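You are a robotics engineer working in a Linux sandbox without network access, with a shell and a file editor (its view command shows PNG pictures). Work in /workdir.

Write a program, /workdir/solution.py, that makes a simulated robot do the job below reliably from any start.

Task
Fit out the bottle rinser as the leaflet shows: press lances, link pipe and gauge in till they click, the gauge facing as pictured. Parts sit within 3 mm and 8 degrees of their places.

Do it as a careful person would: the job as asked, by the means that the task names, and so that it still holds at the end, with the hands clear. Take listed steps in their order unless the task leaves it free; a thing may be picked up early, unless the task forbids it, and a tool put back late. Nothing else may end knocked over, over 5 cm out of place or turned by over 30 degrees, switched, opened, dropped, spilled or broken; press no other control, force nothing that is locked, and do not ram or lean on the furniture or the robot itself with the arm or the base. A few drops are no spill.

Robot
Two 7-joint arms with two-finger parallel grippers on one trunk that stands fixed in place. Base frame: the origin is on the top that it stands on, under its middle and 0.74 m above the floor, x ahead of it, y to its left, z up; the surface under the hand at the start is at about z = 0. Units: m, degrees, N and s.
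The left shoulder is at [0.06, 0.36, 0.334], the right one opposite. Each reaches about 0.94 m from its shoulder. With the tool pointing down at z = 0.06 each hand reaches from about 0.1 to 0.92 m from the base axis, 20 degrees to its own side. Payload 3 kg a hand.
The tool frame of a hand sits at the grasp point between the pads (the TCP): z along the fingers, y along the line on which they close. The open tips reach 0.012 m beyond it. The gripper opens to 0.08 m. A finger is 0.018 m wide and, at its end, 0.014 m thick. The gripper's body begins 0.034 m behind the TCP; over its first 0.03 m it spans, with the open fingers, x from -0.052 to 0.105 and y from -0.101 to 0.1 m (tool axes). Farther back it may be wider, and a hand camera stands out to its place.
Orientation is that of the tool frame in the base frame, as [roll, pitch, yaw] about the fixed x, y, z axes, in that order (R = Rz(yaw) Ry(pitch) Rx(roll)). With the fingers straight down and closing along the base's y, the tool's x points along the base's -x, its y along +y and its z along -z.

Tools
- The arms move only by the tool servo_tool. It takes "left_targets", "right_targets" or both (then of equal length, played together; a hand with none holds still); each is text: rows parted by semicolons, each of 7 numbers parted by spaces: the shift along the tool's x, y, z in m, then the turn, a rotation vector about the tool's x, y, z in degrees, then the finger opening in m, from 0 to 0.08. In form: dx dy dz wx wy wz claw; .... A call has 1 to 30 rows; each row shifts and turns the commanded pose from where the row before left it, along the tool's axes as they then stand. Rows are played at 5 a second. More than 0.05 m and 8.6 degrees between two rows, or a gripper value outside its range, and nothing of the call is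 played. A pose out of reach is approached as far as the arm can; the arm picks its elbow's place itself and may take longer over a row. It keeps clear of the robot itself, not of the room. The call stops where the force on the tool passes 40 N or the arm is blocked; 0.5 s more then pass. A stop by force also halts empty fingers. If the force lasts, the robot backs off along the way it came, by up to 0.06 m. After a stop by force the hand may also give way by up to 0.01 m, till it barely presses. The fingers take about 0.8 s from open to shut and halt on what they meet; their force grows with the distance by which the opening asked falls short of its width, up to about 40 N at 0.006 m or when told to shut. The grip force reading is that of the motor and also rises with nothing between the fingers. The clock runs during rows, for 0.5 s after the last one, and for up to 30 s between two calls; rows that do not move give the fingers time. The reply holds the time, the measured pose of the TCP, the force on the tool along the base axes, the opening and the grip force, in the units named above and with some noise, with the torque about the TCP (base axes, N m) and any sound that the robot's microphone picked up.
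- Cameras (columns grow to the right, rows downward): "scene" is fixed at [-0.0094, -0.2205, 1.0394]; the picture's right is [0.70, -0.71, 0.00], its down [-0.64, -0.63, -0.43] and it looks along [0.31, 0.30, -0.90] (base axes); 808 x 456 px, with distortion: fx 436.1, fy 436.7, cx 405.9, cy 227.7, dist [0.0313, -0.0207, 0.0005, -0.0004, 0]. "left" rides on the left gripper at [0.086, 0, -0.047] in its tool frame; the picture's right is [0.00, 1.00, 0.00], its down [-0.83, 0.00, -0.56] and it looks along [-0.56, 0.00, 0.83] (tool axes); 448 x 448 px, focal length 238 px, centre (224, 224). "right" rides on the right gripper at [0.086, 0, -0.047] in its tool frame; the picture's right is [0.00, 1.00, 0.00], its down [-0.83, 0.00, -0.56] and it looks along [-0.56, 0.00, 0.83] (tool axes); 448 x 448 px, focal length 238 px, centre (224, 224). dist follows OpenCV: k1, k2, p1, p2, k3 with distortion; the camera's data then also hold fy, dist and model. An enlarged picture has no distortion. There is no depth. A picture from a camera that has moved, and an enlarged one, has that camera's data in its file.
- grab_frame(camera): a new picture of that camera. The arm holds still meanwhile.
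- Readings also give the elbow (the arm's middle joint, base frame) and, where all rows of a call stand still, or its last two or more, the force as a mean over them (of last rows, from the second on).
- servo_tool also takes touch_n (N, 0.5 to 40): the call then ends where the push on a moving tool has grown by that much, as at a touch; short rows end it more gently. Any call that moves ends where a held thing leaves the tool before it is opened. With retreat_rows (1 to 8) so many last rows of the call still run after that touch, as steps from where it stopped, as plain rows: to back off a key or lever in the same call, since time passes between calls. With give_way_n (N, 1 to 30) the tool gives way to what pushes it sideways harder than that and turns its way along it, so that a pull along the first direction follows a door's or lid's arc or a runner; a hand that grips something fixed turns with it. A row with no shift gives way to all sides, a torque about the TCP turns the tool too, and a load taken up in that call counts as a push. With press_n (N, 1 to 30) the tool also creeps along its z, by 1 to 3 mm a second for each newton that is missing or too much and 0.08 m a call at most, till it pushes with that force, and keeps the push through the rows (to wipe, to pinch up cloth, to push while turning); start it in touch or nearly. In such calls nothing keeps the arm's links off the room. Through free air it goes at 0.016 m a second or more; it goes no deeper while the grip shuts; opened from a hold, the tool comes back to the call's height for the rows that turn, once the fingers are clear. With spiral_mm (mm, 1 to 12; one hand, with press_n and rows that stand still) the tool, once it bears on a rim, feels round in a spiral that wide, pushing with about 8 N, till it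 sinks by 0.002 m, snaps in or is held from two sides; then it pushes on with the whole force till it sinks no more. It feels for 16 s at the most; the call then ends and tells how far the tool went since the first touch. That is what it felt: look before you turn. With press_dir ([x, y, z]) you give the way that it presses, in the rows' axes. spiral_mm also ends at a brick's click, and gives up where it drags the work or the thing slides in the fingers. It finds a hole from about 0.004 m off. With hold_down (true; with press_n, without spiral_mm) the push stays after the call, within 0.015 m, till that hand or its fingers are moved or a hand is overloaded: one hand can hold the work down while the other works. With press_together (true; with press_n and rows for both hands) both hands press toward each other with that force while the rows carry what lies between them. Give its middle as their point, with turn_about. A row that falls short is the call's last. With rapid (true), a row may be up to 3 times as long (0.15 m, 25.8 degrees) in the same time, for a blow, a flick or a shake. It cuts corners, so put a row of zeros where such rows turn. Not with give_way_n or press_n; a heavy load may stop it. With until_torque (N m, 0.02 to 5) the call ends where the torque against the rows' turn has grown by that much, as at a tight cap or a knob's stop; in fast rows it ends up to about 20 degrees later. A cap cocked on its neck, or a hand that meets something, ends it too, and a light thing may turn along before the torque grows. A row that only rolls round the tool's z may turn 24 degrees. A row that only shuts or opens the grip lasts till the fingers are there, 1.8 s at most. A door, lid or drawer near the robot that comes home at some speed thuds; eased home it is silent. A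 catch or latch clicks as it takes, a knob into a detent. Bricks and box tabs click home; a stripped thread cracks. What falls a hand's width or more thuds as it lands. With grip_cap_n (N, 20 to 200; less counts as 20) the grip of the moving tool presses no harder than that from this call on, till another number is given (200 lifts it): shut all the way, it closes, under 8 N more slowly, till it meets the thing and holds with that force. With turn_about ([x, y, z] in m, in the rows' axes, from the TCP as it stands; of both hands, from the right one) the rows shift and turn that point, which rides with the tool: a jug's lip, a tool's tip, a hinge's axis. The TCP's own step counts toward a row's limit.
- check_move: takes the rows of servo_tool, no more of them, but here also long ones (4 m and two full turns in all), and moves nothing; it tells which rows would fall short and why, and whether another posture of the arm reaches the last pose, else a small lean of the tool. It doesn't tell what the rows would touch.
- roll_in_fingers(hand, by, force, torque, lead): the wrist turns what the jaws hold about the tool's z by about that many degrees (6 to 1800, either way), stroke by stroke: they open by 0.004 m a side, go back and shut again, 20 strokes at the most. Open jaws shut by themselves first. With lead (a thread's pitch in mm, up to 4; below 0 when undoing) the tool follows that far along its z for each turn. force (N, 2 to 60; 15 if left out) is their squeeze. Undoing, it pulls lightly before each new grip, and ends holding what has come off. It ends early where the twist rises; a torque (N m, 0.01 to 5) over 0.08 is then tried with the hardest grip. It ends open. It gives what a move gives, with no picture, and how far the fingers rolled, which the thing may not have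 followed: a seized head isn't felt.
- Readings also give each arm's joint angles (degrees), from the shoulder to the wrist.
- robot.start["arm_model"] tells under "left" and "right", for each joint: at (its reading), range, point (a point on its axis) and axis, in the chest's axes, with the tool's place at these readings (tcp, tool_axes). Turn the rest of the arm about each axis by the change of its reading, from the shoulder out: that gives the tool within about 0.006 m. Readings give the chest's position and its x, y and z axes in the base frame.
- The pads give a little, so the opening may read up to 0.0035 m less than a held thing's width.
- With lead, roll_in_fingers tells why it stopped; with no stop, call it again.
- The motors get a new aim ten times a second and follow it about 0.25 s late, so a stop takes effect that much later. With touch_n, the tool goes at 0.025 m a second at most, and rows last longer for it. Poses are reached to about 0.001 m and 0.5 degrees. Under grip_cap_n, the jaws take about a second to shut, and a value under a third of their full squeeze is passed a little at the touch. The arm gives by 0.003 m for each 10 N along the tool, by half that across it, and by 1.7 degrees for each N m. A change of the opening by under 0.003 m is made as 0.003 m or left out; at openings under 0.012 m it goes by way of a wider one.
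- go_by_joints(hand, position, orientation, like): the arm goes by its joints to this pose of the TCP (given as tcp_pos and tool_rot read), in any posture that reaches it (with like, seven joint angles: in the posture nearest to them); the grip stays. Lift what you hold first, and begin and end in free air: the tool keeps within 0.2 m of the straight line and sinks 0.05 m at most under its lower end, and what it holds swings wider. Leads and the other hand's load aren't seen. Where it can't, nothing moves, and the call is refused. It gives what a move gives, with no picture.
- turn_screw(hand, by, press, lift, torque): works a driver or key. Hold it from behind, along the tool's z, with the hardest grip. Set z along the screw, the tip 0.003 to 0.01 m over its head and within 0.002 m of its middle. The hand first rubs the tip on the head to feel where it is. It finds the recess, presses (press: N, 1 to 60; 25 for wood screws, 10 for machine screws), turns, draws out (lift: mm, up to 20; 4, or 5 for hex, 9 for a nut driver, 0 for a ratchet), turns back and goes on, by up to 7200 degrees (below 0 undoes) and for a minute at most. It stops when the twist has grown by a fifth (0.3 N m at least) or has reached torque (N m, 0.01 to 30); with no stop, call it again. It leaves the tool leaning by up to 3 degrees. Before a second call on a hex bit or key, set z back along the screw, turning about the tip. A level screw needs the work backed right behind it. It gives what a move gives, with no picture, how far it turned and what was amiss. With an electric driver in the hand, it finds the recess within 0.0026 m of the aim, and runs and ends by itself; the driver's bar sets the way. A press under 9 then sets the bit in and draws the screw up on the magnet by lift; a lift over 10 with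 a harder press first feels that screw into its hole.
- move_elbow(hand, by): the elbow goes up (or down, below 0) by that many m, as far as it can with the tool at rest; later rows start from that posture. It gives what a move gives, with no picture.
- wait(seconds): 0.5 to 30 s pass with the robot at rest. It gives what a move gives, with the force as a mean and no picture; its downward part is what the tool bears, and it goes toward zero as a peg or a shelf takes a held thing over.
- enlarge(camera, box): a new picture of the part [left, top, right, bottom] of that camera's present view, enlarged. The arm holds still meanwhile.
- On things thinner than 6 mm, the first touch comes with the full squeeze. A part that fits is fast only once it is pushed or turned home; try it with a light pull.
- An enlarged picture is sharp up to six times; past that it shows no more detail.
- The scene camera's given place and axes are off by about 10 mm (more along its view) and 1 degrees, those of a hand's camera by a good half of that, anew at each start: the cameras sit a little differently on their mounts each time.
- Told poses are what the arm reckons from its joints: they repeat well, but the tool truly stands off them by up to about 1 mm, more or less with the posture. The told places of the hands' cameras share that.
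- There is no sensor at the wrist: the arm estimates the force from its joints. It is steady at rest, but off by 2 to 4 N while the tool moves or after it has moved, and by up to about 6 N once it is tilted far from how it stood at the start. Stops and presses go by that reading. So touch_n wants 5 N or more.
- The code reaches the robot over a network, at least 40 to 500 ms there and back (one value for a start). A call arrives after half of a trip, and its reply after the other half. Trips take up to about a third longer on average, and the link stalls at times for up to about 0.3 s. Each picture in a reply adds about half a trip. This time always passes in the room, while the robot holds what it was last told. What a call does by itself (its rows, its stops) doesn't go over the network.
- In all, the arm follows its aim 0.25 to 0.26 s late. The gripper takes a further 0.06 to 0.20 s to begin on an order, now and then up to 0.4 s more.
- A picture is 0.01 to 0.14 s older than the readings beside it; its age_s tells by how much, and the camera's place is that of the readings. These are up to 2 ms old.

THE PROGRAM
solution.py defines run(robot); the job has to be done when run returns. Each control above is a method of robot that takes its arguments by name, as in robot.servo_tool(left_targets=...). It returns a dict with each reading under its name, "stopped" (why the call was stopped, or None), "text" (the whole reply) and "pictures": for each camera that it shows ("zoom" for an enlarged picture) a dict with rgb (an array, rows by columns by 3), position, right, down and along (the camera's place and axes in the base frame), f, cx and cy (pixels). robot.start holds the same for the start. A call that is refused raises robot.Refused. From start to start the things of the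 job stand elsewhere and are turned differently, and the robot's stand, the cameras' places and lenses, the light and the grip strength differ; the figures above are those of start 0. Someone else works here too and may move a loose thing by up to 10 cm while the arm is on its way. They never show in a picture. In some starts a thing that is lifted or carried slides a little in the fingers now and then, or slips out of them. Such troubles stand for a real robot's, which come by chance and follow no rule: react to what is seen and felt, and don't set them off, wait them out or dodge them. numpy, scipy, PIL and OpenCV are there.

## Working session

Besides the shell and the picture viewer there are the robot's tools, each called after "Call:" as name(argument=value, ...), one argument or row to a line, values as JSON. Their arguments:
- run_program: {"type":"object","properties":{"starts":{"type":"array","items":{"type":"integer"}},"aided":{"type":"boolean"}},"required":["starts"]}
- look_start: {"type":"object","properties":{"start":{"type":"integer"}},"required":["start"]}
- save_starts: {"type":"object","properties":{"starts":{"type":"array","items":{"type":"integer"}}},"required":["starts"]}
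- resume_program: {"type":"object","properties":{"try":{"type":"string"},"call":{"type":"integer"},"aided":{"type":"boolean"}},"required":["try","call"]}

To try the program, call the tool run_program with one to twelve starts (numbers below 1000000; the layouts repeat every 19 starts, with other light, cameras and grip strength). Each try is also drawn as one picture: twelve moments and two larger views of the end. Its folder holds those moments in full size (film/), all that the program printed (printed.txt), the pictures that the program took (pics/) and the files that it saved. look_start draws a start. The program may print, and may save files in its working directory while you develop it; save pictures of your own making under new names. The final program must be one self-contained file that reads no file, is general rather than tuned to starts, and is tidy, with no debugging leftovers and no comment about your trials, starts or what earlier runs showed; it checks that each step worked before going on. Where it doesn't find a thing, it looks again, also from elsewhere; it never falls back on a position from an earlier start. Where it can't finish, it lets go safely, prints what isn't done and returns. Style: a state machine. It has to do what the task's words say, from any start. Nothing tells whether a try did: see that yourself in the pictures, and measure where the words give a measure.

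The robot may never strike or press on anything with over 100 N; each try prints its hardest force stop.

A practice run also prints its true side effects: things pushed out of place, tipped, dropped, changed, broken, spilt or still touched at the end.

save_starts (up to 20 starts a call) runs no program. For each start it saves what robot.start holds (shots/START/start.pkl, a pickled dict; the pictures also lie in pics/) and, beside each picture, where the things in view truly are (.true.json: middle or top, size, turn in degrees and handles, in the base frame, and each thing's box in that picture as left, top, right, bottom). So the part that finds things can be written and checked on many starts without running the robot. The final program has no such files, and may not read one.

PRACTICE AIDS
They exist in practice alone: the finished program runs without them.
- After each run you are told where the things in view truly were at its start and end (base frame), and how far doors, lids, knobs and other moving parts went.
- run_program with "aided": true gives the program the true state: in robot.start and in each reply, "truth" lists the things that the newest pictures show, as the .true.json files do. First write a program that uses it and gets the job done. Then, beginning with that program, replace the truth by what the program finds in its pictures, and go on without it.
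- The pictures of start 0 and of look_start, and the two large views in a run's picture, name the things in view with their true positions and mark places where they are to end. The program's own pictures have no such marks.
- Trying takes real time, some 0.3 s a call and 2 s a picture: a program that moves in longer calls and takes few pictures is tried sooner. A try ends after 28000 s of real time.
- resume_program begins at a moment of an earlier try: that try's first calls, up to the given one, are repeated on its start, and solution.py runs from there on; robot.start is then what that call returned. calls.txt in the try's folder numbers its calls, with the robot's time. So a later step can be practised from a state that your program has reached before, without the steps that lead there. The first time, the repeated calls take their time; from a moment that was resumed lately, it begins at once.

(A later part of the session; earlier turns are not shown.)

```bash
cd /workdir; ls -la . src dev runs; cat src/a_base.py src/b_shapes.py
```

```text
.:
total 48
drwxr-xr-x  8 agent agent 4096 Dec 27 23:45 .
drwxr-xr-x 22 root  root  4096 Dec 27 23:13 ..
drwxr-xr-x  2 agent agent 4096 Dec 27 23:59 dev
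-rw-r--r--  1 agent agent  540 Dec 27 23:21 mont.py
-rw-r--r--  1 agent agent  595 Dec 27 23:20 montage.py
drwxr-xr-x  2 agent agent 4096 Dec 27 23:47 pics
drwxr-xr-x  7 agent agent 4096 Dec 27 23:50 runs
drwxr-xr-x 21 agent agent 4096 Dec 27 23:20 shots
-rw-r--r--  1 agent agent 5889 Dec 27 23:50 solution.py
drwxr-xr-x  2 agent agent 4096 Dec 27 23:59 src
drwxr-xr-x  3 agent agent 4096 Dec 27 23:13 start0

dev:
total 8300
drwxr-xr-x 2 agent agent    4096 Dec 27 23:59 .
drwxr-xr-x 8 agent agent    4096 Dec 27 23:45 ..
-rw-r--r-- 1 agent agent    1176 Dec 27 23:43 cal1.py
-rw-r--r-- 1 agent agent    1157 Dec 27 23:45 cal2.py
-rw-r--r-- 1 agent agent     620 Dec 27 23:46 cal3.py
-rw-r--r-- 1 agent agent    2097 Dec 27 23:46 cal4.py
-rw-r--r-- 1 agent agent    3264 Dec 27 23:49 cal5.py
-rw-r--r-- 1 agent agent    3084 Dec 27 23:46 dv.py
-rw-r--r-- 1 agent agent    2670 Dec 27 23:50 e1.py
-rw-r--r-- 1 agent agent    1307 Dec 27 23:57 handm.py
-rw-r--r-- 1 agent agent     971 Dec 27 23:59 k1.py
-rw-r--r-- 1 agent agent 8444484 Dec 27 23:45 res.pkl
-rw-r--r-- 1 agent agent    1172 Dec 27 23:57 room.py
-rw-r--r-- 1 agent agent    3219 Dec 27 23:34 xlib.py

runs:
total 28
drwxr-xr-x 7 agent agent 4096 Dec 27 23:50 .
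drwxr-xr-x 8 agent agent 4096 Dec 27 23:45 ..
drwxr-xr-x 4 agent agent 4096 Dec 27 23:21 002_start3
drwxr-xr-x 4 agent agent 4096 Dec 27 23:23 003_start6
drwxr-xr-x 4 agent agent 4096 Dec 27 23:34 004_start6
drwxr-xr-x 4 agent agent 4096 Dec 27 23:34 005_start6
drwxr-xr-x 4 agent agent 4096 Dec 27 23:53 006_start6

src:
total 40
drwxr-xr-x 2 agent agent 4096 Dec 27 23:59 .
drwxr-xr-x 8 agent agent 4096 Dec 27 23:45 ..
-rw-r--r-- 1 agent agent 1912 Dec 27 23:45 a_base.py
-rw-r--r-- 1 agent agent 8823 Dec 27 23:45 b_shapes.py
-rw-r--r-- 1 agent agent 8809 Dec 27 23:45 c_vision.py
-rw-r--r-- 1 agent agent 2633 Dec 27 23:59 e_kin.py
"""Fits out the bottle rinser: three lances, a neck cup on each, the link pipe, the gauge."""
import itertools

import cv2
import numpy as np
from scipy.ndimage import gaussian_filter1d, maximum_filter
from scipy.spatial.transform import Rotation

MM = 0.001
EX, EY, EZ = np.eye(3)
HANDS = ("left", "right")


# ---------------------------------------------------------------- poses

def unit(v):
    v = np.asarray(v, float)
    return v / (np.linalg.norm(v, axis=-1, keepdims=True) + 1e-12)


def pose(R=None, p=(0, 0, 0)):
    M = np.eye(4)
    M[:3, :3] = np.eye(3) if R is None else R
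    M[:3, 3] = p
    return M


def turn(axis, degrees):
    return Rotation.from_rotvec(unit(axis) * np.radians(degrees)).as_matrix()


def axes(z, x):
    """The rotation with this z axis whose x axis is nearest to x."""
    z = unit(z)
    x = unit(np.asarray(x, float) - np.dot(x, z) * z)
    return np.column_stack([x, np.cross(z, x), z])


def inverse(M):
    return pose(M[:3, :3].T, -M[:3, :3].T @ M[:3, 3])


def place(M, points):
    return np.asarray(points, float) @ M[:3, :3].T + M[:3, 3]


def local(M, points):
    return (np.asarray(points, float) - M[:3, 3]) @ M[:3, :3]


def shifted(M, by):
    return pose(M[:3, :3], M[:3, 3] + by)


def small(v):
    """The pose for a shift v[:3] and a rotation vector v[3:]."""
    return pose(cv2.Rodrigues(np.array(v[3:], float))[0], v[:3])


def twist(M):
    return np.r_[M[:3, 3], Rotation.from_matrix(M[:3, :3]).as_rotvec()]


def angle(a, b):
    return np.degrees(np.arccos(np.clip(np.dot(unit(a), unit(b)), -1, 1)))


def apart(A, B):
    """Distance (m) and angle (degrees) between two poses."""
    v = twist(inverse(A) @ B)
    return np.linalg.norm(v[:3]), np.degrees(np.linalg.norm(v[3:]))


def between(A, B, share):
    w = twist(inverse(A) @ B)[3:]
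    return pose(A[:3, :3] @ cv2.Rodrigues(w * share)[0], A[:3, 3] + share * (B[:3, 3] - A[:3, 3]))


# ---------------------------------------------------------------- solids (sizes given in mm)

class Turned:
    """A solid of revolution. The profile lists (radius, height, colour of the next face)
    outward along the bottom, up the side and inward along the top."""
    CELL = 0.25 * MM

    def __init__(self, profile, at=(0, 0, 0), axis=EZ):
        self.rz = np.array([p[:2] for p in profile], float) * MM
        self.colours = [p[2] for p in profile]
        self.frame = pose(axes(axis, EX), np.array(at) * MM)
        self.edges = np.roll(self.rz, -1, 0) - self.rz
        self.normals = unit(self.edges[:, ::-1] * [1, -1])
        self.low = self.rz[:, 1].min() - 4 * MM
        size = ((self.rz.max(0) + 4 * MM - [0, self.low]) / self.CELL).astype(int)
        mask = np.zeros(size[::-1], np.uint8)
        corners = np.round((self.rz - [0, self.low]) / self.CELL * 16).astype(np.int32)
        cv2.fillPoly(mask, [corners], 1, shift=4)
        inner, outer = (cv2.distanceTransform(m, cv2.DIST_L2, 5) for m in (mask, 1 - mask))
        self.field = (outer - np.maximum(inner - 1, 0)) * self.CELL

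    def distance(self, points):
        q = local(self.frame, points)
        r, z = np.hypot(q[..., 0], q[..., 1]) / self.CELL, (q[..., 2] - self.low) / self.CELL
        i, j = np.clip(z, 0, self.field.shape[0] - 1), np.minimum(r, self.field.shape[1] - 1)
        return self.field[(i + .5).astype(int), (j + .5).astype(int)] + np.hypot(z - i, r - j) * self.CELL

    def faces(self):
        return [k for k in range(len(self.rz)) if self.rz[k, 0] + self.edges[k, 0] / 2 > 0]

    def surface(self, step):
        """Points, normals and colours all over the solid."""
        out = []
        for k in self.faces():
            n = max(1, round(np.linalg.norm(self.edges[k]) / step))
            for r, z in self.rz[k] + np.outer((np.arange(n) + .5) / n, self.edges[k]):
                ring = circle(max(6, round(2 * np.pi * r / step)))
                out.append((place(self.frame, ring * r + z * EZ),
                            (ring * self.normals[k, 0] + self.normals[k, 1] * EZ) @ self.frame[:3, :3].T,
                            [self.colours[k]] * len(ring)))
        return out

    def outline(self, eye, step):
        """Points of the edges seen from eye: place, tangent, outward normal, colour inside."""
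        eye = local(self.frame, eye)
        out = []
        for k, (r, z) in enumerate(self.rz):
            if r == 0 or not (self.colours[k] and self.colours[k - 1]):
                continue
            ring = circle(max(10, round(2 * np.pi * r / step)))
            points = ring * r + z * EZ
            before, after = (ring * n[0] + n[1] * EZ for n in self.normals[[k - 1, k]])
            sees_before, sees_after = (np.sum(n * (eye - points), 1) > 0 for n in (before, after))
            bend = self.edges[k - 1, 0] * self.edges[k, 1] - self.edges[k - 1, 1] * self.edges[k, 0]
            rim = (sees_before != sees_after) & (bend > 0)
            marked = self.colours[k] != self.colours[k - 1]
            crease = sees_before & sees_after & (marked or self.normals[k - 1] @ self.normals[k] < 0.2)
            colour = np.where(crease, "", np.where(sees_before, self.colours[k - 1], self.colours[k]))
            keep = rim | crease
            out.append((points[keep], np.cross(EZ, ring[keep]), (before + after)[keep], colour[keep]))
        for k in self.faces():
            (nr, nz), (r, z) = self.normals[k], self.rz[k]
            n = round(np.linalg.norm(self.edges[k]) / step)
            if nr < 0.1 or n == 0 or not self.colours[k]:
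                continue
            cosine = (nr * r + nz * (z - eye[2])) / (nr * np.hypot(*eye[:2]) + 1e-12)
            for side in (-1, 1) if abs(cosine) < 0.98 else ():
                a = np.arctan2(eye[1], eye[0]) + side * np.arccos(cosine)
                plane = np.array([[np.cos(a), np.sin(a), 0], EZ])
                points = (self.rz[k] + np.outer((np.arange(n) + .5) / n, self.edges[k])) @ plane
                out.append((points, np.tile(unit(self.edges[k]) @ plane, (n, 1)),
                            np.tile(self.normals[k] @ plane, (n, 1)), [self.colours[k]] * n))
        R = self.frame[:3, :3]
        return [(place(self.frame, p), t @ R.T, n @ R.T, c) for p, t, n, c in out]


class Tube:
    """A bent pipe along a path in the x-z plane."""

    def __init__(self, path, radius, colour):
        self.path, self.radius, self.colour = np.array(path, float) * MM, radius * MM, colour

    def distance(self, points):
        best = np.inf
        for a, b in zip(self.path, self.path[1:]):
            share = np.clip((points - a) @ (b - a) / np.sum((b - a) ** 2), 0, 1)
            best = np.minimum(best, np.linalg.norm(points - a - share[..., None] * (b - a), axis=-1))
        return best - self.radius

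    def spine(self, step):
        run = np.r_[0, np.cumsum(np.linalg.norm(np.diff(self.path, axis=0), axis=1))]
        n = round(run[-1] / step)
        at = (np.arange(n) + .5) / n * run[-1]
        back, middle, ahead = (np.column_stack([np.interp(at + d, run, c) for c in self.path.T])
                               for d in (-MM, 0, MM))
        return middle, unit(ahead - back)

    def surface(self, step):
        middle, along = self.spine(step)
        normals = [c * EY + s * np.cross(along, EY)
                   for c, s, _ in circle(max(6, round(2 * np.pi * self.radius / step)))]
        return [(middle + self.radius * n, n, [self.colour] * len(n)) for n in normals]

    def outline(self, eye, step):
        middle, along = self.spine(step)
        toward = (eye - middle) - np.sum((eye - middle) * along, 1)[:, None] * along
        cosine = np.minimum(self.radius / np.linalg.norm(toward, axis=1), 1)[:, None]
        sideways = np.sqrt(1 - cosine ** 2) * np.cross(along, unit(toward))
        normals = [cosine * unit(toward) + side * sideways for side in (-1, 1)]
        return [(middle + self.radius * n, along, n, [self.colour] * len(n)) for n in normals]


class Block:
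    """A box that hides and obstructs; its edges aren't used for fitting."""

    def __init__(self, x, y, z, colour=""):
        spans = np.array([x, y, z], float) * MM
        self.middle, self.half, self.colour = spans.mean(1), np.ptp(spans, axis=1) / 2, colour

    def distance(self, points):
        q = np.abs(points - self.middle) - self.half
        return np.linalg.norm(np.maximum(q, 0), axis=-1) + np.minimum(q.max(-1), 0)

    def surface(self, step):
        grid = np.array(list(itertools.product(
            *(np.linspace(-1, 1, int(np.ceil(2 * h / step)) + 1) for h in self.half))))
        grid = grid[np.abs(grid).max(1) == 1]
        flat = np.sum(np.abs(grid) == 1, 1) == 1
        return [(self.middle + grid * self.half, unit(np.trunc(grid)), np.where(flat, self.colour, ""))]

    def outline(self, eye, step):
        return []


def circle(n):
    a = np.arange(n) * 2 * np.pi / n
    return np.column_stack([np.cos(a), np.sin(a), np.zeros(n)])


def joined(pieces):
    return [np.concatenate(column) for column in zip(*pieces)]


class Shape:
    """A union of solids."""

    def __init__(self, *solids, step=3 * MM):
        self.solids = solids
        points, normals, colours = joined([p for s in solids for p in s.surface(step)])
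        outer = self.distance(points) > -0.5 * MM
        self.points, self.normals, self.colours = points[outer], normals[outer], colours[outer]
        self.middle = (self.points.min(0) + self.points.max(0)) / 2
        self.radius = np.linalg.norm(self.points - self.middle, axis=1).max() + step / 2

    def distance(self, points):
        return np.min([s.distance(points) for s in self.solids], axis=0)

    def hides(self, points, eye, grown=-0.3 * MM):
        """Which of the points lie behind this shape as seen from eye."""
        way = unit(eye - points)
        nearest = np.sum((self.middle - points) * way, 1)
        at = np.maximum(nearest - self.radius, MM)
        end = np.minimum(nearest + self.radius, np.linalg.norm(eye - points, axis=1))
        passes = np.linalg.norm(points + nearest[:, None] * way - self.middle, axis=1) < self.radius
        hidden, open_rays = np.zeros(len(points), bool), np.flatnonzero(passes & (at < end))
        while len(open_rays):
            gap = self.distance(points[open_rays] + at[open_rays, None] * way[open_rays]) - grown
            hidden[open_rays[gap < 0]] = True
            at[open_rays] += np.maximum(gap, 1.5 * MM)
            open_rays = open_rays[(gap >= 0) & (at[open_rays] < end[open_rays])]
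        return hidden

    def outline(self, eye, step):
        columns = joined([p for s in self.solids for p in s.outline(eye, step)])
        seen = ~self.hides(columns[0], eye) & (self.distance(columns[0]) > -0.3 * MM)
        return [c[seen] for c in columns]
```

```bash
cd /workdir; cat src/c_vision.py src/e_kin.py; cat dev/dv.py dev/xlib.py
```

```text
# ---------------------------------------------------------------- pictures

class View:
    """A picture of a hand camera. Its place follows the camera's present calibration."""
    BINS = 8

    def __init__(self, picture, tool, mount, blockers=()):
        self.f, self.centre = picture["f"], np.array([picture["cx"], picture["cy"]]) - 0.5
        self.tool, self.mount, self.blockers = tool, mount, list(blockers)
        self.image = cv2.GaussianBlur(picture["rgb"].astype(np.float32), (0, 0), 0.7)
        self.tints = tints(self.image)
        self.responses = {}

    @property
    def camera(self):
        return self.tool @ self.mount

    def project(self, points):
        q = local(self.camera, points)
        depth = np.maximum(q[..., 2], MM)
        return q[..., :2] / depth[..., None] * self.f + self.centre, depth

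    def within(self, pixels, margin=2):
        return np.all((pixels > margin) & (pixels < np.array(self.image.shape[1::-1]) - 1 - margin), -1)

    def shows(self, points, others=()):
        """Which points are in the picture and not behind a hand or one of the other things."""
        seen = self.within(self.project(points)[0])
        for shape, M, grown in self.blockers + [(s, M, -0.3 * MM) for s, M in others]:
            seen[seen] = ~shape.hides(local(M, points[seen]), local(M, self.camera[:3, 3]), grown)
        return seen

    def edges_of(self, shape, M, step, others=()):
        """The shape's visible edges: points (its frame), pixels, outward normals, colours."""
        points, tangents, normals, colours = shape.outline(local(M, self.camera[:3, 3]), step)
        pixels = self.project(place(M, points))[0]
        along, out = (self.project(place(M, points + 0.1 * MM * d))[0] - pixels for d in (tangents, normals))
        across = unit(along[:, ::-1] * [1, -1])
        across *= np.where(np.sum(across * out, 1) < 0, -1, 1)[:, None]
        seen = self.shows(place(M, points), others)
        return points[seen], pixels[seen], across[seen], colours[seen]

    def response(self, spread):
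        """For each direction, how clearly an edge of that direction passes within spread pixels."""
        if spread not in self.responses:
            gx, gy = (cv2.Sobel(np.log(self.image + 25), cv2.CV_32F, *d) / 8 for d in ((1, 0), (0, 1)))
            xx, xy, yy = (np.sum(a * b, 2) for a, b in ((gx, gx), (gx, gy), (gy, gy)))
            strength, way = np.sqrt(xx + yy), 0.5 * np.arctan2(2 * xy, xx - yy)
            clear = strength ** 2 / (strength ** 2 + max(0.03, 3 * np.median(strength)) ** 2)
            clear *= strength / (cv2.dilate(strength, np.ones((3, 3))) + 1e-6)
            disc = cv2.getStructuringElement(cv2.MORPH_ELLIPSE, (2 * spread + 1,) * 2)
            self.responses[spread] = np.array(
                [cv2.dilate(clear * np.cos(way - np.pi * k / self.BINS) ** 12, disc) for k in range(self.BINS)],
                np.float16)
        return self.responses[spread]

    def nearest_edges(self, pixels, across, colours, reach):
        """Offsets (pixels) along the normals to the likeliest edges, and how clear those are."""
        pace = max(0.5, reach / 16)
        offsets = np.arange(-np.ceil(reach / pace) - 5, np.ceil(reach / pace) + 6) * pace
        line = pixels[:, None] + offsets[:, None] * across[:, None]
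        along = (across[:, ::-1] * [1, -1])[:, None] * 1.5

        def sample(image):
            return sum(cv2.remap(image, (line + k * along).astype(np.float32), None, cv2.INTER_LINEAR,
                                 borderMode=cv2.BORDER_REPLICATE) for k in (-1, 0, 1)) / 3

        profile = sample(self.image)
        slope = np.linalg.norm(gaussian_filter1d(profile, max(1, 0.7 / pace), axis=1, order=1), axis=2) / pace
        clear = slope / (slope + 0.03 * (profile.mean(2) + 25))
        merit = clear * np.exp(-0.5 * (offsets / reach) ** 2)
        for colour in VIVID:
            rows = colours == colour
            if rows.any():
                tint, k = sample(self.tints[colour])[rows], max(1, round(2 / pace))
                merit[rows] *= 0.4 + 0.6 * np.clip(np.roll(tint, k, 1) - np.roll(tint, -k, 1), -0.5, 1)
        peaks = (slope >= np.roll(slope, 1, 1)) & (slope > np.roll(slope, -1, 1)) & (np.abs(offsets) <= reach)
        best, rows = np.argmax(merit * peaks, 1).clip(1, len(offsets) - 2), np.arange(len(pixels))
        a, b, c = (slope[rows, best + k] for k in (-1, 0, 1))
        found = offsets[best] + pace * np.clip(0.5 * (a - c) / (a - 2 * b + c - 1e-9), -0.5, 0.5)
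        return found, peaks[rows, best] * np.clip((clear[rows, best] - 0.25) / 0.45, 0, 1)


VIVID = ("red", "blue", "brass")


def tints(image):
    """For each colour of the parts, how well each pixel fits it, from 0 to 1."""
    r, g, b = cv2.split(image + 6)
    top, low = np.maximum(np.maximum(r, g), b), np.minimum(np.minimum(r, g), b)

    def ramp(v, zero, one):
        return np.clip((v - zero) / (one - zero), 0, 1).astype(np.float32)

    teal = ramp(1 - r / np.minimum(g, b), 0.12, 0.25) * ramp(b / g, 1.45, 1.25) * ramp(b / g, 0.6, 0.75)
    plain = ramp(1 - low / top, 0.55, 0.35) * (1 - teal)
    return {"red": ramp(1 - np.maximum(g, b) / r, 0.35, 0.55) * ramp((g - b) / r, 0.25, 0.15),
            "blue": ramp(b / g, 1.25, 1.5) * ramp(1 - r / b, 0.35, 0.5),
            "brass": ramp(1 - b / np.minimum(r, g), 0.3, 0.5) * ramp(g / r, 0.4, 0.55),
            "teal": teal, "plain": plain}


def agreement(view, shape, M, shifts, spread, others=()):
    """How well the edges and colours of the view fit the shape at M moved by each of the shifts."""
    anchor = place(M, shape.middle)
    centre, depth = view.project(anchor)
    moves = view.project(anchor + shifts)[0] - centre
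    _, pixels, across, _ = view.edges_of(shape, M, shape.radius / 14, others)
    if len(pixels) < 15:
        return np.zeros(len(shifts)), np.zeros(len(shifts))
    response = view.response(int(np.clip(round(spread * view.f / depth), 1, 8)))
    bins = np.round(np.arctan2(across[:, 1], across[:, 0]) / np.pi * view.BINS).astype(int) % view.BINS
    at = np.round(pixels + moves[:, None]).astype(int)
    inside = view.within(at, 0)
    at *= inside[..., None]
    score = np.sum(response[bins, at[..., 1], at[..., 0]] * inside, 1, dtype=np.float32) / len(pixels)
    return score, inside.mean(1)


def fit(shape, M, views, reaches, others=(), prior=None):
    """Moves the shape till its edges lie on those of the views.

    prior is (pose, tolerances of its six freedoms in the base axes). Gives the pose, the share
    of edge points that were met, and the information matrix of the pose."""
    met, information = 0.0, np.zeros((6, 6))
    for reach in reaches:
        matches = []
        for view in views:
            scale = view.f / view.project(place(M, shape.middle))[1]
            points, pixels, across, colours = view.edges_of(shape, M, max(MM, 3 / scale, reach / 2), others)
            if len(points) > 5:
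                found, clear = view.nearest_edges(pixels, across, colours, max(2.0, reach * scale))
                matches.append((view, points, pixels + found[:, None] * across, across, clear,
                                max(2.0, reach * scale), max(1.0, 0.3 * MM * scale)))
        if not matches:
            return M, 0.0, information
        for squeeze in (1.0, 0.7, 0.5, 0.4):
            pivot, information, pull, hits = place(M, shape.middle), np.zeros((6, 6)), np.zeros(6), []
            for view, points, targets, across, clear, span, noise in matches:
                world = place(M, points)
                pixels, depth = view.project(world)
                miss = np.sum((targets - pixels) * across, 1)
                push = np.column_stack([across * view.f, -np.sum(across * (pixels - view.centre), 1)])
                push = push / depth[:, None] @ view.camera[:3, :3].T
                J = np.hstack([push, np.cross(world - pivot, push)])
                weight = clear * np.clip(1 - (miss / max(1.3 * span * squeeze, 1.5)) ** 2, 0, 1) ** 2
                weight /= max(noise, span / 3) ** 2 * 4
                information += J.T @ (J * weight[:, None])
                pull += J.T @ (miss * weight)
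                hits.append((np.abs(miss) < max(1.0, 1.5 * noise)) * np.minimum(2 * clear, 1))
            stiffness = information + np.diag([1 / 0.01 ** 2] * 3 + [1 / 0.3 ** 2] * 3)
            if prior:
                expected, tolerances = prior
                off = np.r_[place(expected, shape.middle) - pivot, twist(expected @ inverse(M))[3:]]
                stiffness += np.diag(1 / np.square(tolerances))
                pull += off / np.square(tolerances)
            M = pose(p=pivot) @ small(np.linalg.solve(stiffness, pull)) @ pose(p=-pivot) @ M
            met = np.concatenate(hits).mean()
    return M, met, information


# ---------------------------------------------------------------- arm kinematics

class Chain:
    """Kinematics of one arm, for many postures at once. Joint angles are in degrees."""

    def __init__(self, model, chest):
        self.zero = np.array(model["at"], float)
        self.low, self.high = np.array(model["range"], float).T
        self.points = place(chest, model["point"])
        self.axes = unit(np.array(model["axis"]) @ chest[:3, :3].T)
        tool = np.array(model["tool_axes"], float)
        self.tool = chest @ pose(axes(tool[2], tool[0]), model["tcp"])

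    def forward(self, q):
        """Tool rotations and places, and the joints' points and axes."""
        R, p = np.tile(np.eye(3), (len(q), 1, 1)), np.zeros((len(q), 3))
        points, ways = [], []
        for point, axis, a in zip(self.points, self.axes, np.radians(q - self.zero).T[..., None, None]):
            points.append(R @ point + p)
            ways.append(R @ axis)
            K = np.cross(np.eye(3), axis)
            R = R @ (np.eye(3) + np.sin(a) * K + (1 - np.cos(a)) * K @ K)
            p = points[-1] - R @ point
        return R @ self.tool[:3, :3], R @ self.tool[:3, 3] + p, np.stack(points, 1), np.stack(ways, 1)

    def margin(self, q):
        return np.minimum(q - self.low, self.high - q).min(-1)

    def step(self, q, goals, wish=None):
        """One least-squares step toward the goals; wish is followed as far as the tool stays put."""
        R, p, points, ways = self.forward(q)
        miss = np.hstack([goals[:, :3, 3] - p,
                          0.2 * Rotation.from_matrix(goals[:, :3, :3] @ R.transpose(0, 2, 1)).as_rotvec()])
        J = np.concatenate([np.cross(ways, p[:, None] - points), 0.2 * ways], 2)
        Jt, size = J.transpose(0, 2, 1), np.linalg.norm(miss, axis=1)
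        wish = np.zeros_like(q) if wish is None else np.radians(wish)
        damping = (1e-5 + 0.05 * size ** 2)[:, None, None] * np.eye(6)
        move = wish + (J @ np.linalg.solve(Jt @ J + damping, miss[..., None] - Jt @ wish[..., None]))[..., 0]
        move *= np.minimum(1, 0.4 / (np.abs(move).max(1, keepdims=True) + 1e-9))
        return np.clip(q + np.degrees(move), self.low, self.high), size

    def follow(self, q, path):
        """The postures along a path of near poses with the least joint motion, or None if out of reach."""
        q, postures = np.array([q], float), []
        for goal in path:
            for _ in range(4):
                q, miss = self.step(q, goal[None])
            if miss[0] > 2 * MM:
                return None
            postures.append(q[0])
        return np.array(postures)
import sys,pickle,glob,os,time,json
import numpy as np,cv2
np.set_printoptions(precision=4,suppress=True,linewidth=180)
def load(files,g):
    for f in files: exec(compile(open('/workdir/src/'+f).read(),f,'exec'),g)
def told(p):
    R=np.c_[p['right'],p['down'],p['along']]; u,_,v=np.linalg.svd(R); M=np.eye(4);M[:3,:3]=u@v;M[:3,3]=p['position']; return M
def draw(view,items,k=1,gain=1.3,label='',others=(),step=0.0015):
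    im=cv2.resize(np.clip(view.image[:,:,::-1]*gain,0,255).astype(np.uint8),None,fx=k,fy=k,interpolation=cv2.INTER_CUBIC)
    for shape,M in items:
        _,px,_,col=view.edges_of(shape,M,step,others)
        for u,c in zip(px,col):
            cv2.circle(im,(int(((u[0]+.5)*k-.5)*8),int(((u[1]+.5)*k-.5)*8)),5,(0,255,0) if c else (255,0,255),-1,cv2.LINE_AA,shift=3)
    cv2.putText(im,label,(4,14),0,0.45,(0,255,255),1)
    return im
def sheet(ims,c,fn='/workdir/pics/a.png'):
    ims=list(ims)
    h=max(i.shape[0] for i in ims);w=max(i.shape[1] for i in ims)
    ims=[np.pad(i,((0,h-i.shape[0]),(0,w-i.shape[1]),(0,0))) for i in ims]
    while len(ims)%c: ims.append(ims[0]*0)
    cv2.imwrite(fn,np.vstack([np.hstack(ims[k:k+c]) for k in range(0,len(ims),c)]))
def refine(G,fn,par,groups,iters=4,reach=0.0012,free=None,others=()):
    """groups: list of [views, pose]; fits the shape's numbers and the poses."""
    from scipy.spatial import cKDTree
    place,small,pose,fit=G['place'],G['small'],G['pose'],G['fit']
    par=dict(par); names=free or list(par)
    def resid(shape,M,v,tg,tn):
        _,px,ac,_=v.edges_of(shape,M,0.0005,others)
        _,i=cKDTree(np.c_[px,ac*8]).query(np.c_[tg,tn*8]); return np.sum((tg-px[i])*ac[i],1)
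    for it in range(iters):
        shape=fn(**par); var=[fn(**{**par,n:par[n]+0.2}) for n in names]
        Js=[];rs=[];ws=[]
        for gi,g in enumerate(groups):
            for v in g[0]:
                M=g[1]; sc=v.f/v.project(place(M,shape.middle))[1]
                _,px,ac,col=v.edges_of(shape,M,0.001,others)
                f,c=v.nearest_edges(px,ac,col,max(2,reach*sc)); tg=px+f[:,None]*ac
                r=resid(shape,M,v,tg,ac); J=np.zeros((len(r),len(names)+6*len(groups)))
                for k,s in enumerate(var): J[:,k]=np.clip(-(resid(s,M,v,tg,ac)-r)/0.2,-sc*.0012,sc*.0012)
                for k in range(6):
                    d=np.zeros(6); d[k]=0.0001 if k<3 else 0.002
                    J[:,len(names)+6*gi+k]=np.clip(-(resid(shape,M@small(d),v,tg,ac)-r)/0.1,-sc*.003,sc*.003)
                Js.append(J);rs.append(r);ws.append(c*np.clip(1-(r/max(2,reach*sc))**2,0,1)**2)
        J,r,w=np.vstack(Js),np.concatenate(rs),np.concatenate(ws); x=np.zeros(J.shape[1])
        for _ in range(8):
            ww=w/(1+((r-J@x)/0.6)**2); x=np.linalg.solve(J.T@(J*ww[:,None])+np.eye(len(x))*3,J.T@(ww*r))
        for k,n in enumerate(names): par[n]+=x[k]
        for gi,g in enumerate(groups):
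            d=x[len(names)+6*gi:][:6]*[.001,.001,.001,.02,.02,.02]; g[1]=g[1]@small(d)
        print(it,'mad px %.2f'%np.median(np.abs(r[w>0.3])),{k:round(float(v),2) for k,v in par.items()})
    return par
import numpy as np, cv2, pickle, os, time
from scipy.spatial.transform import Rotation as Rot
np.set_printoptions(precision=4,suppress=True,linewidth=160)
def U(v):
    v=np.array(v,float); return v/np.linalg.norm(v)
def T(R=np.eye(3),p=(0,0,0)):
    M=np.eye(4); M[:3,:3]=R; M[:3,3]=p; return M
def rv(v): return Rot.from_rotvec(np.radians(v)).as_matrix()
def frame(z,x):
    z=U(z); x=U(np.array(x,float)-np.dot(x,z)*z); return np.c_[x,np.cross(z,x),z]
DOWN=frame([0,0,-1],[-1,0,0])
CAM=T(np.c_[[0,1,0],U([-0.827,0,-0.5622]),U([-0.5622,0,0.827])],[0.086,0,-0.047])
class X:
    def __init__(s,robot):
        s.r=robot; s.last=robot.start; s.grip={h:robot.start[h+'_gripper_width'] for h in('left','right')}; s.log=[]
        s.grip={h:min(0.08,v) for h,v in s.grip.items()}
        s.state=dict(robot.start)
    def upd(s,r):
        s.last=r; s.state.update({k:v for k,v in r.items()}); return r
    def pose(s,h):
        return T(Rot.from_euler('xyz',s.state[h+'_tool_rot'],degrees=True).as_matrix(),s.state[h+'_tcp_pos'])
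    def rows(s,A,B,g,step=0.045,ang=8.0):
        w=Rot.from_matrix(A[:3,:3].T@B[:3,:3]).as_rotvec(degrees=True); d=B[:3,3]-A[:3,3]
        n=max(1,int(np.ceil(max(np.linalg.norm(d)/step,np.linalg.norm(w)/ang))))
        out=[];R=A[:3,:3]
        for i in range(n):
            out.append(list(R.T@d/n)+list(w/n)+[g]); R=R@rv(w/n)
        return out
    def txt(s,rows): return '; '.join(' '.join('%.5f'%v for v in r) for r in rows)
    def servo(s,h,rows,**k):
        r=s.upd(s.r.servo_tool(**{h+'_targets':s.txt(rows)},**k))
        s.grip[h]=rows[-1][6]
        if r['stopped']: print('STOP',r['stopped'])
        return r
    def go(s,h,B,g=None,step=0.045,ang=8.0,**k):
        g=s.grip[h] if g is None else g
        rows=s.rows(s.pose(h),B,g,step,ang)
        for i in range(0,len(rows),30):
            r=s.servo(h,rows[i:i+30],**k)
            if r['stopped']: break
        P=s.pose(h)
        print('go',h,B[:3,3],'err mm',(P[:3,3]-B[:3,3])*1000,'deg',Rot.from_matrix(P[:3,:3].T@B[:3,:3]).magnitude()*57.3, 'q',s.state[h+'_joint angles'],'pics',list(r.get('pictures',{})))
        return r
    def fingers(s,h,g,**k):
        return s.servo(h,[[0,0,0,0,0,0,g]]*3,**k)
    def keep(s,r,cam,tag):
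        p=dict(r['pictures']['zoom' if 'zoom' in r['pictures'] else cam]); p['cam']=cam;p['tag']=tag
        for h in('left','right'):
            p['T'+h]=s.pose(h); p[h+'_w']=s.state[h+'_gripper_width']; p[h+'_q']=s.state[h+'_joint angles']
        p['truth']=r.get('truth')
        s.log.append(p); return p
    def grab(s,cam,tag=''): return s.keep(s.upd(s.r.grab_frame(camera=cam)),cam,tag)
    def zoom(s,cam,box,tag=''): return s.keep(s.upd(s.r.enlarge(camera=cam,box=[int(b) for b in box])),cam,tag)
    def zoom_at(s,h,p,rad,tag=''):
        C=s.pose(h)@CAM; q=C[:3,:3].T@(np.array(p)-C[:3,3]); u=q[:2]/q[2]*237.6+224; r=min(224,max(37,rad/q[2]*237.6))
        u=np.clip(u,r,448-r)
        return s.zoom(h,[u[0]-r,u[1]-r,u[0]+r,u[1]+r],tag)
    def save(s,name='log.pkl'): pickle.dump(s.log,open(name,'wb'))
def campose(pos,target,down):
    z=U(np.array(target)-pos); y=U(np.array(down,float)-np.dot(down,z)*z)
    return T(np.c_[np.cross(y,z),y,z],pos)@np.linalg.inv(CAM)
```

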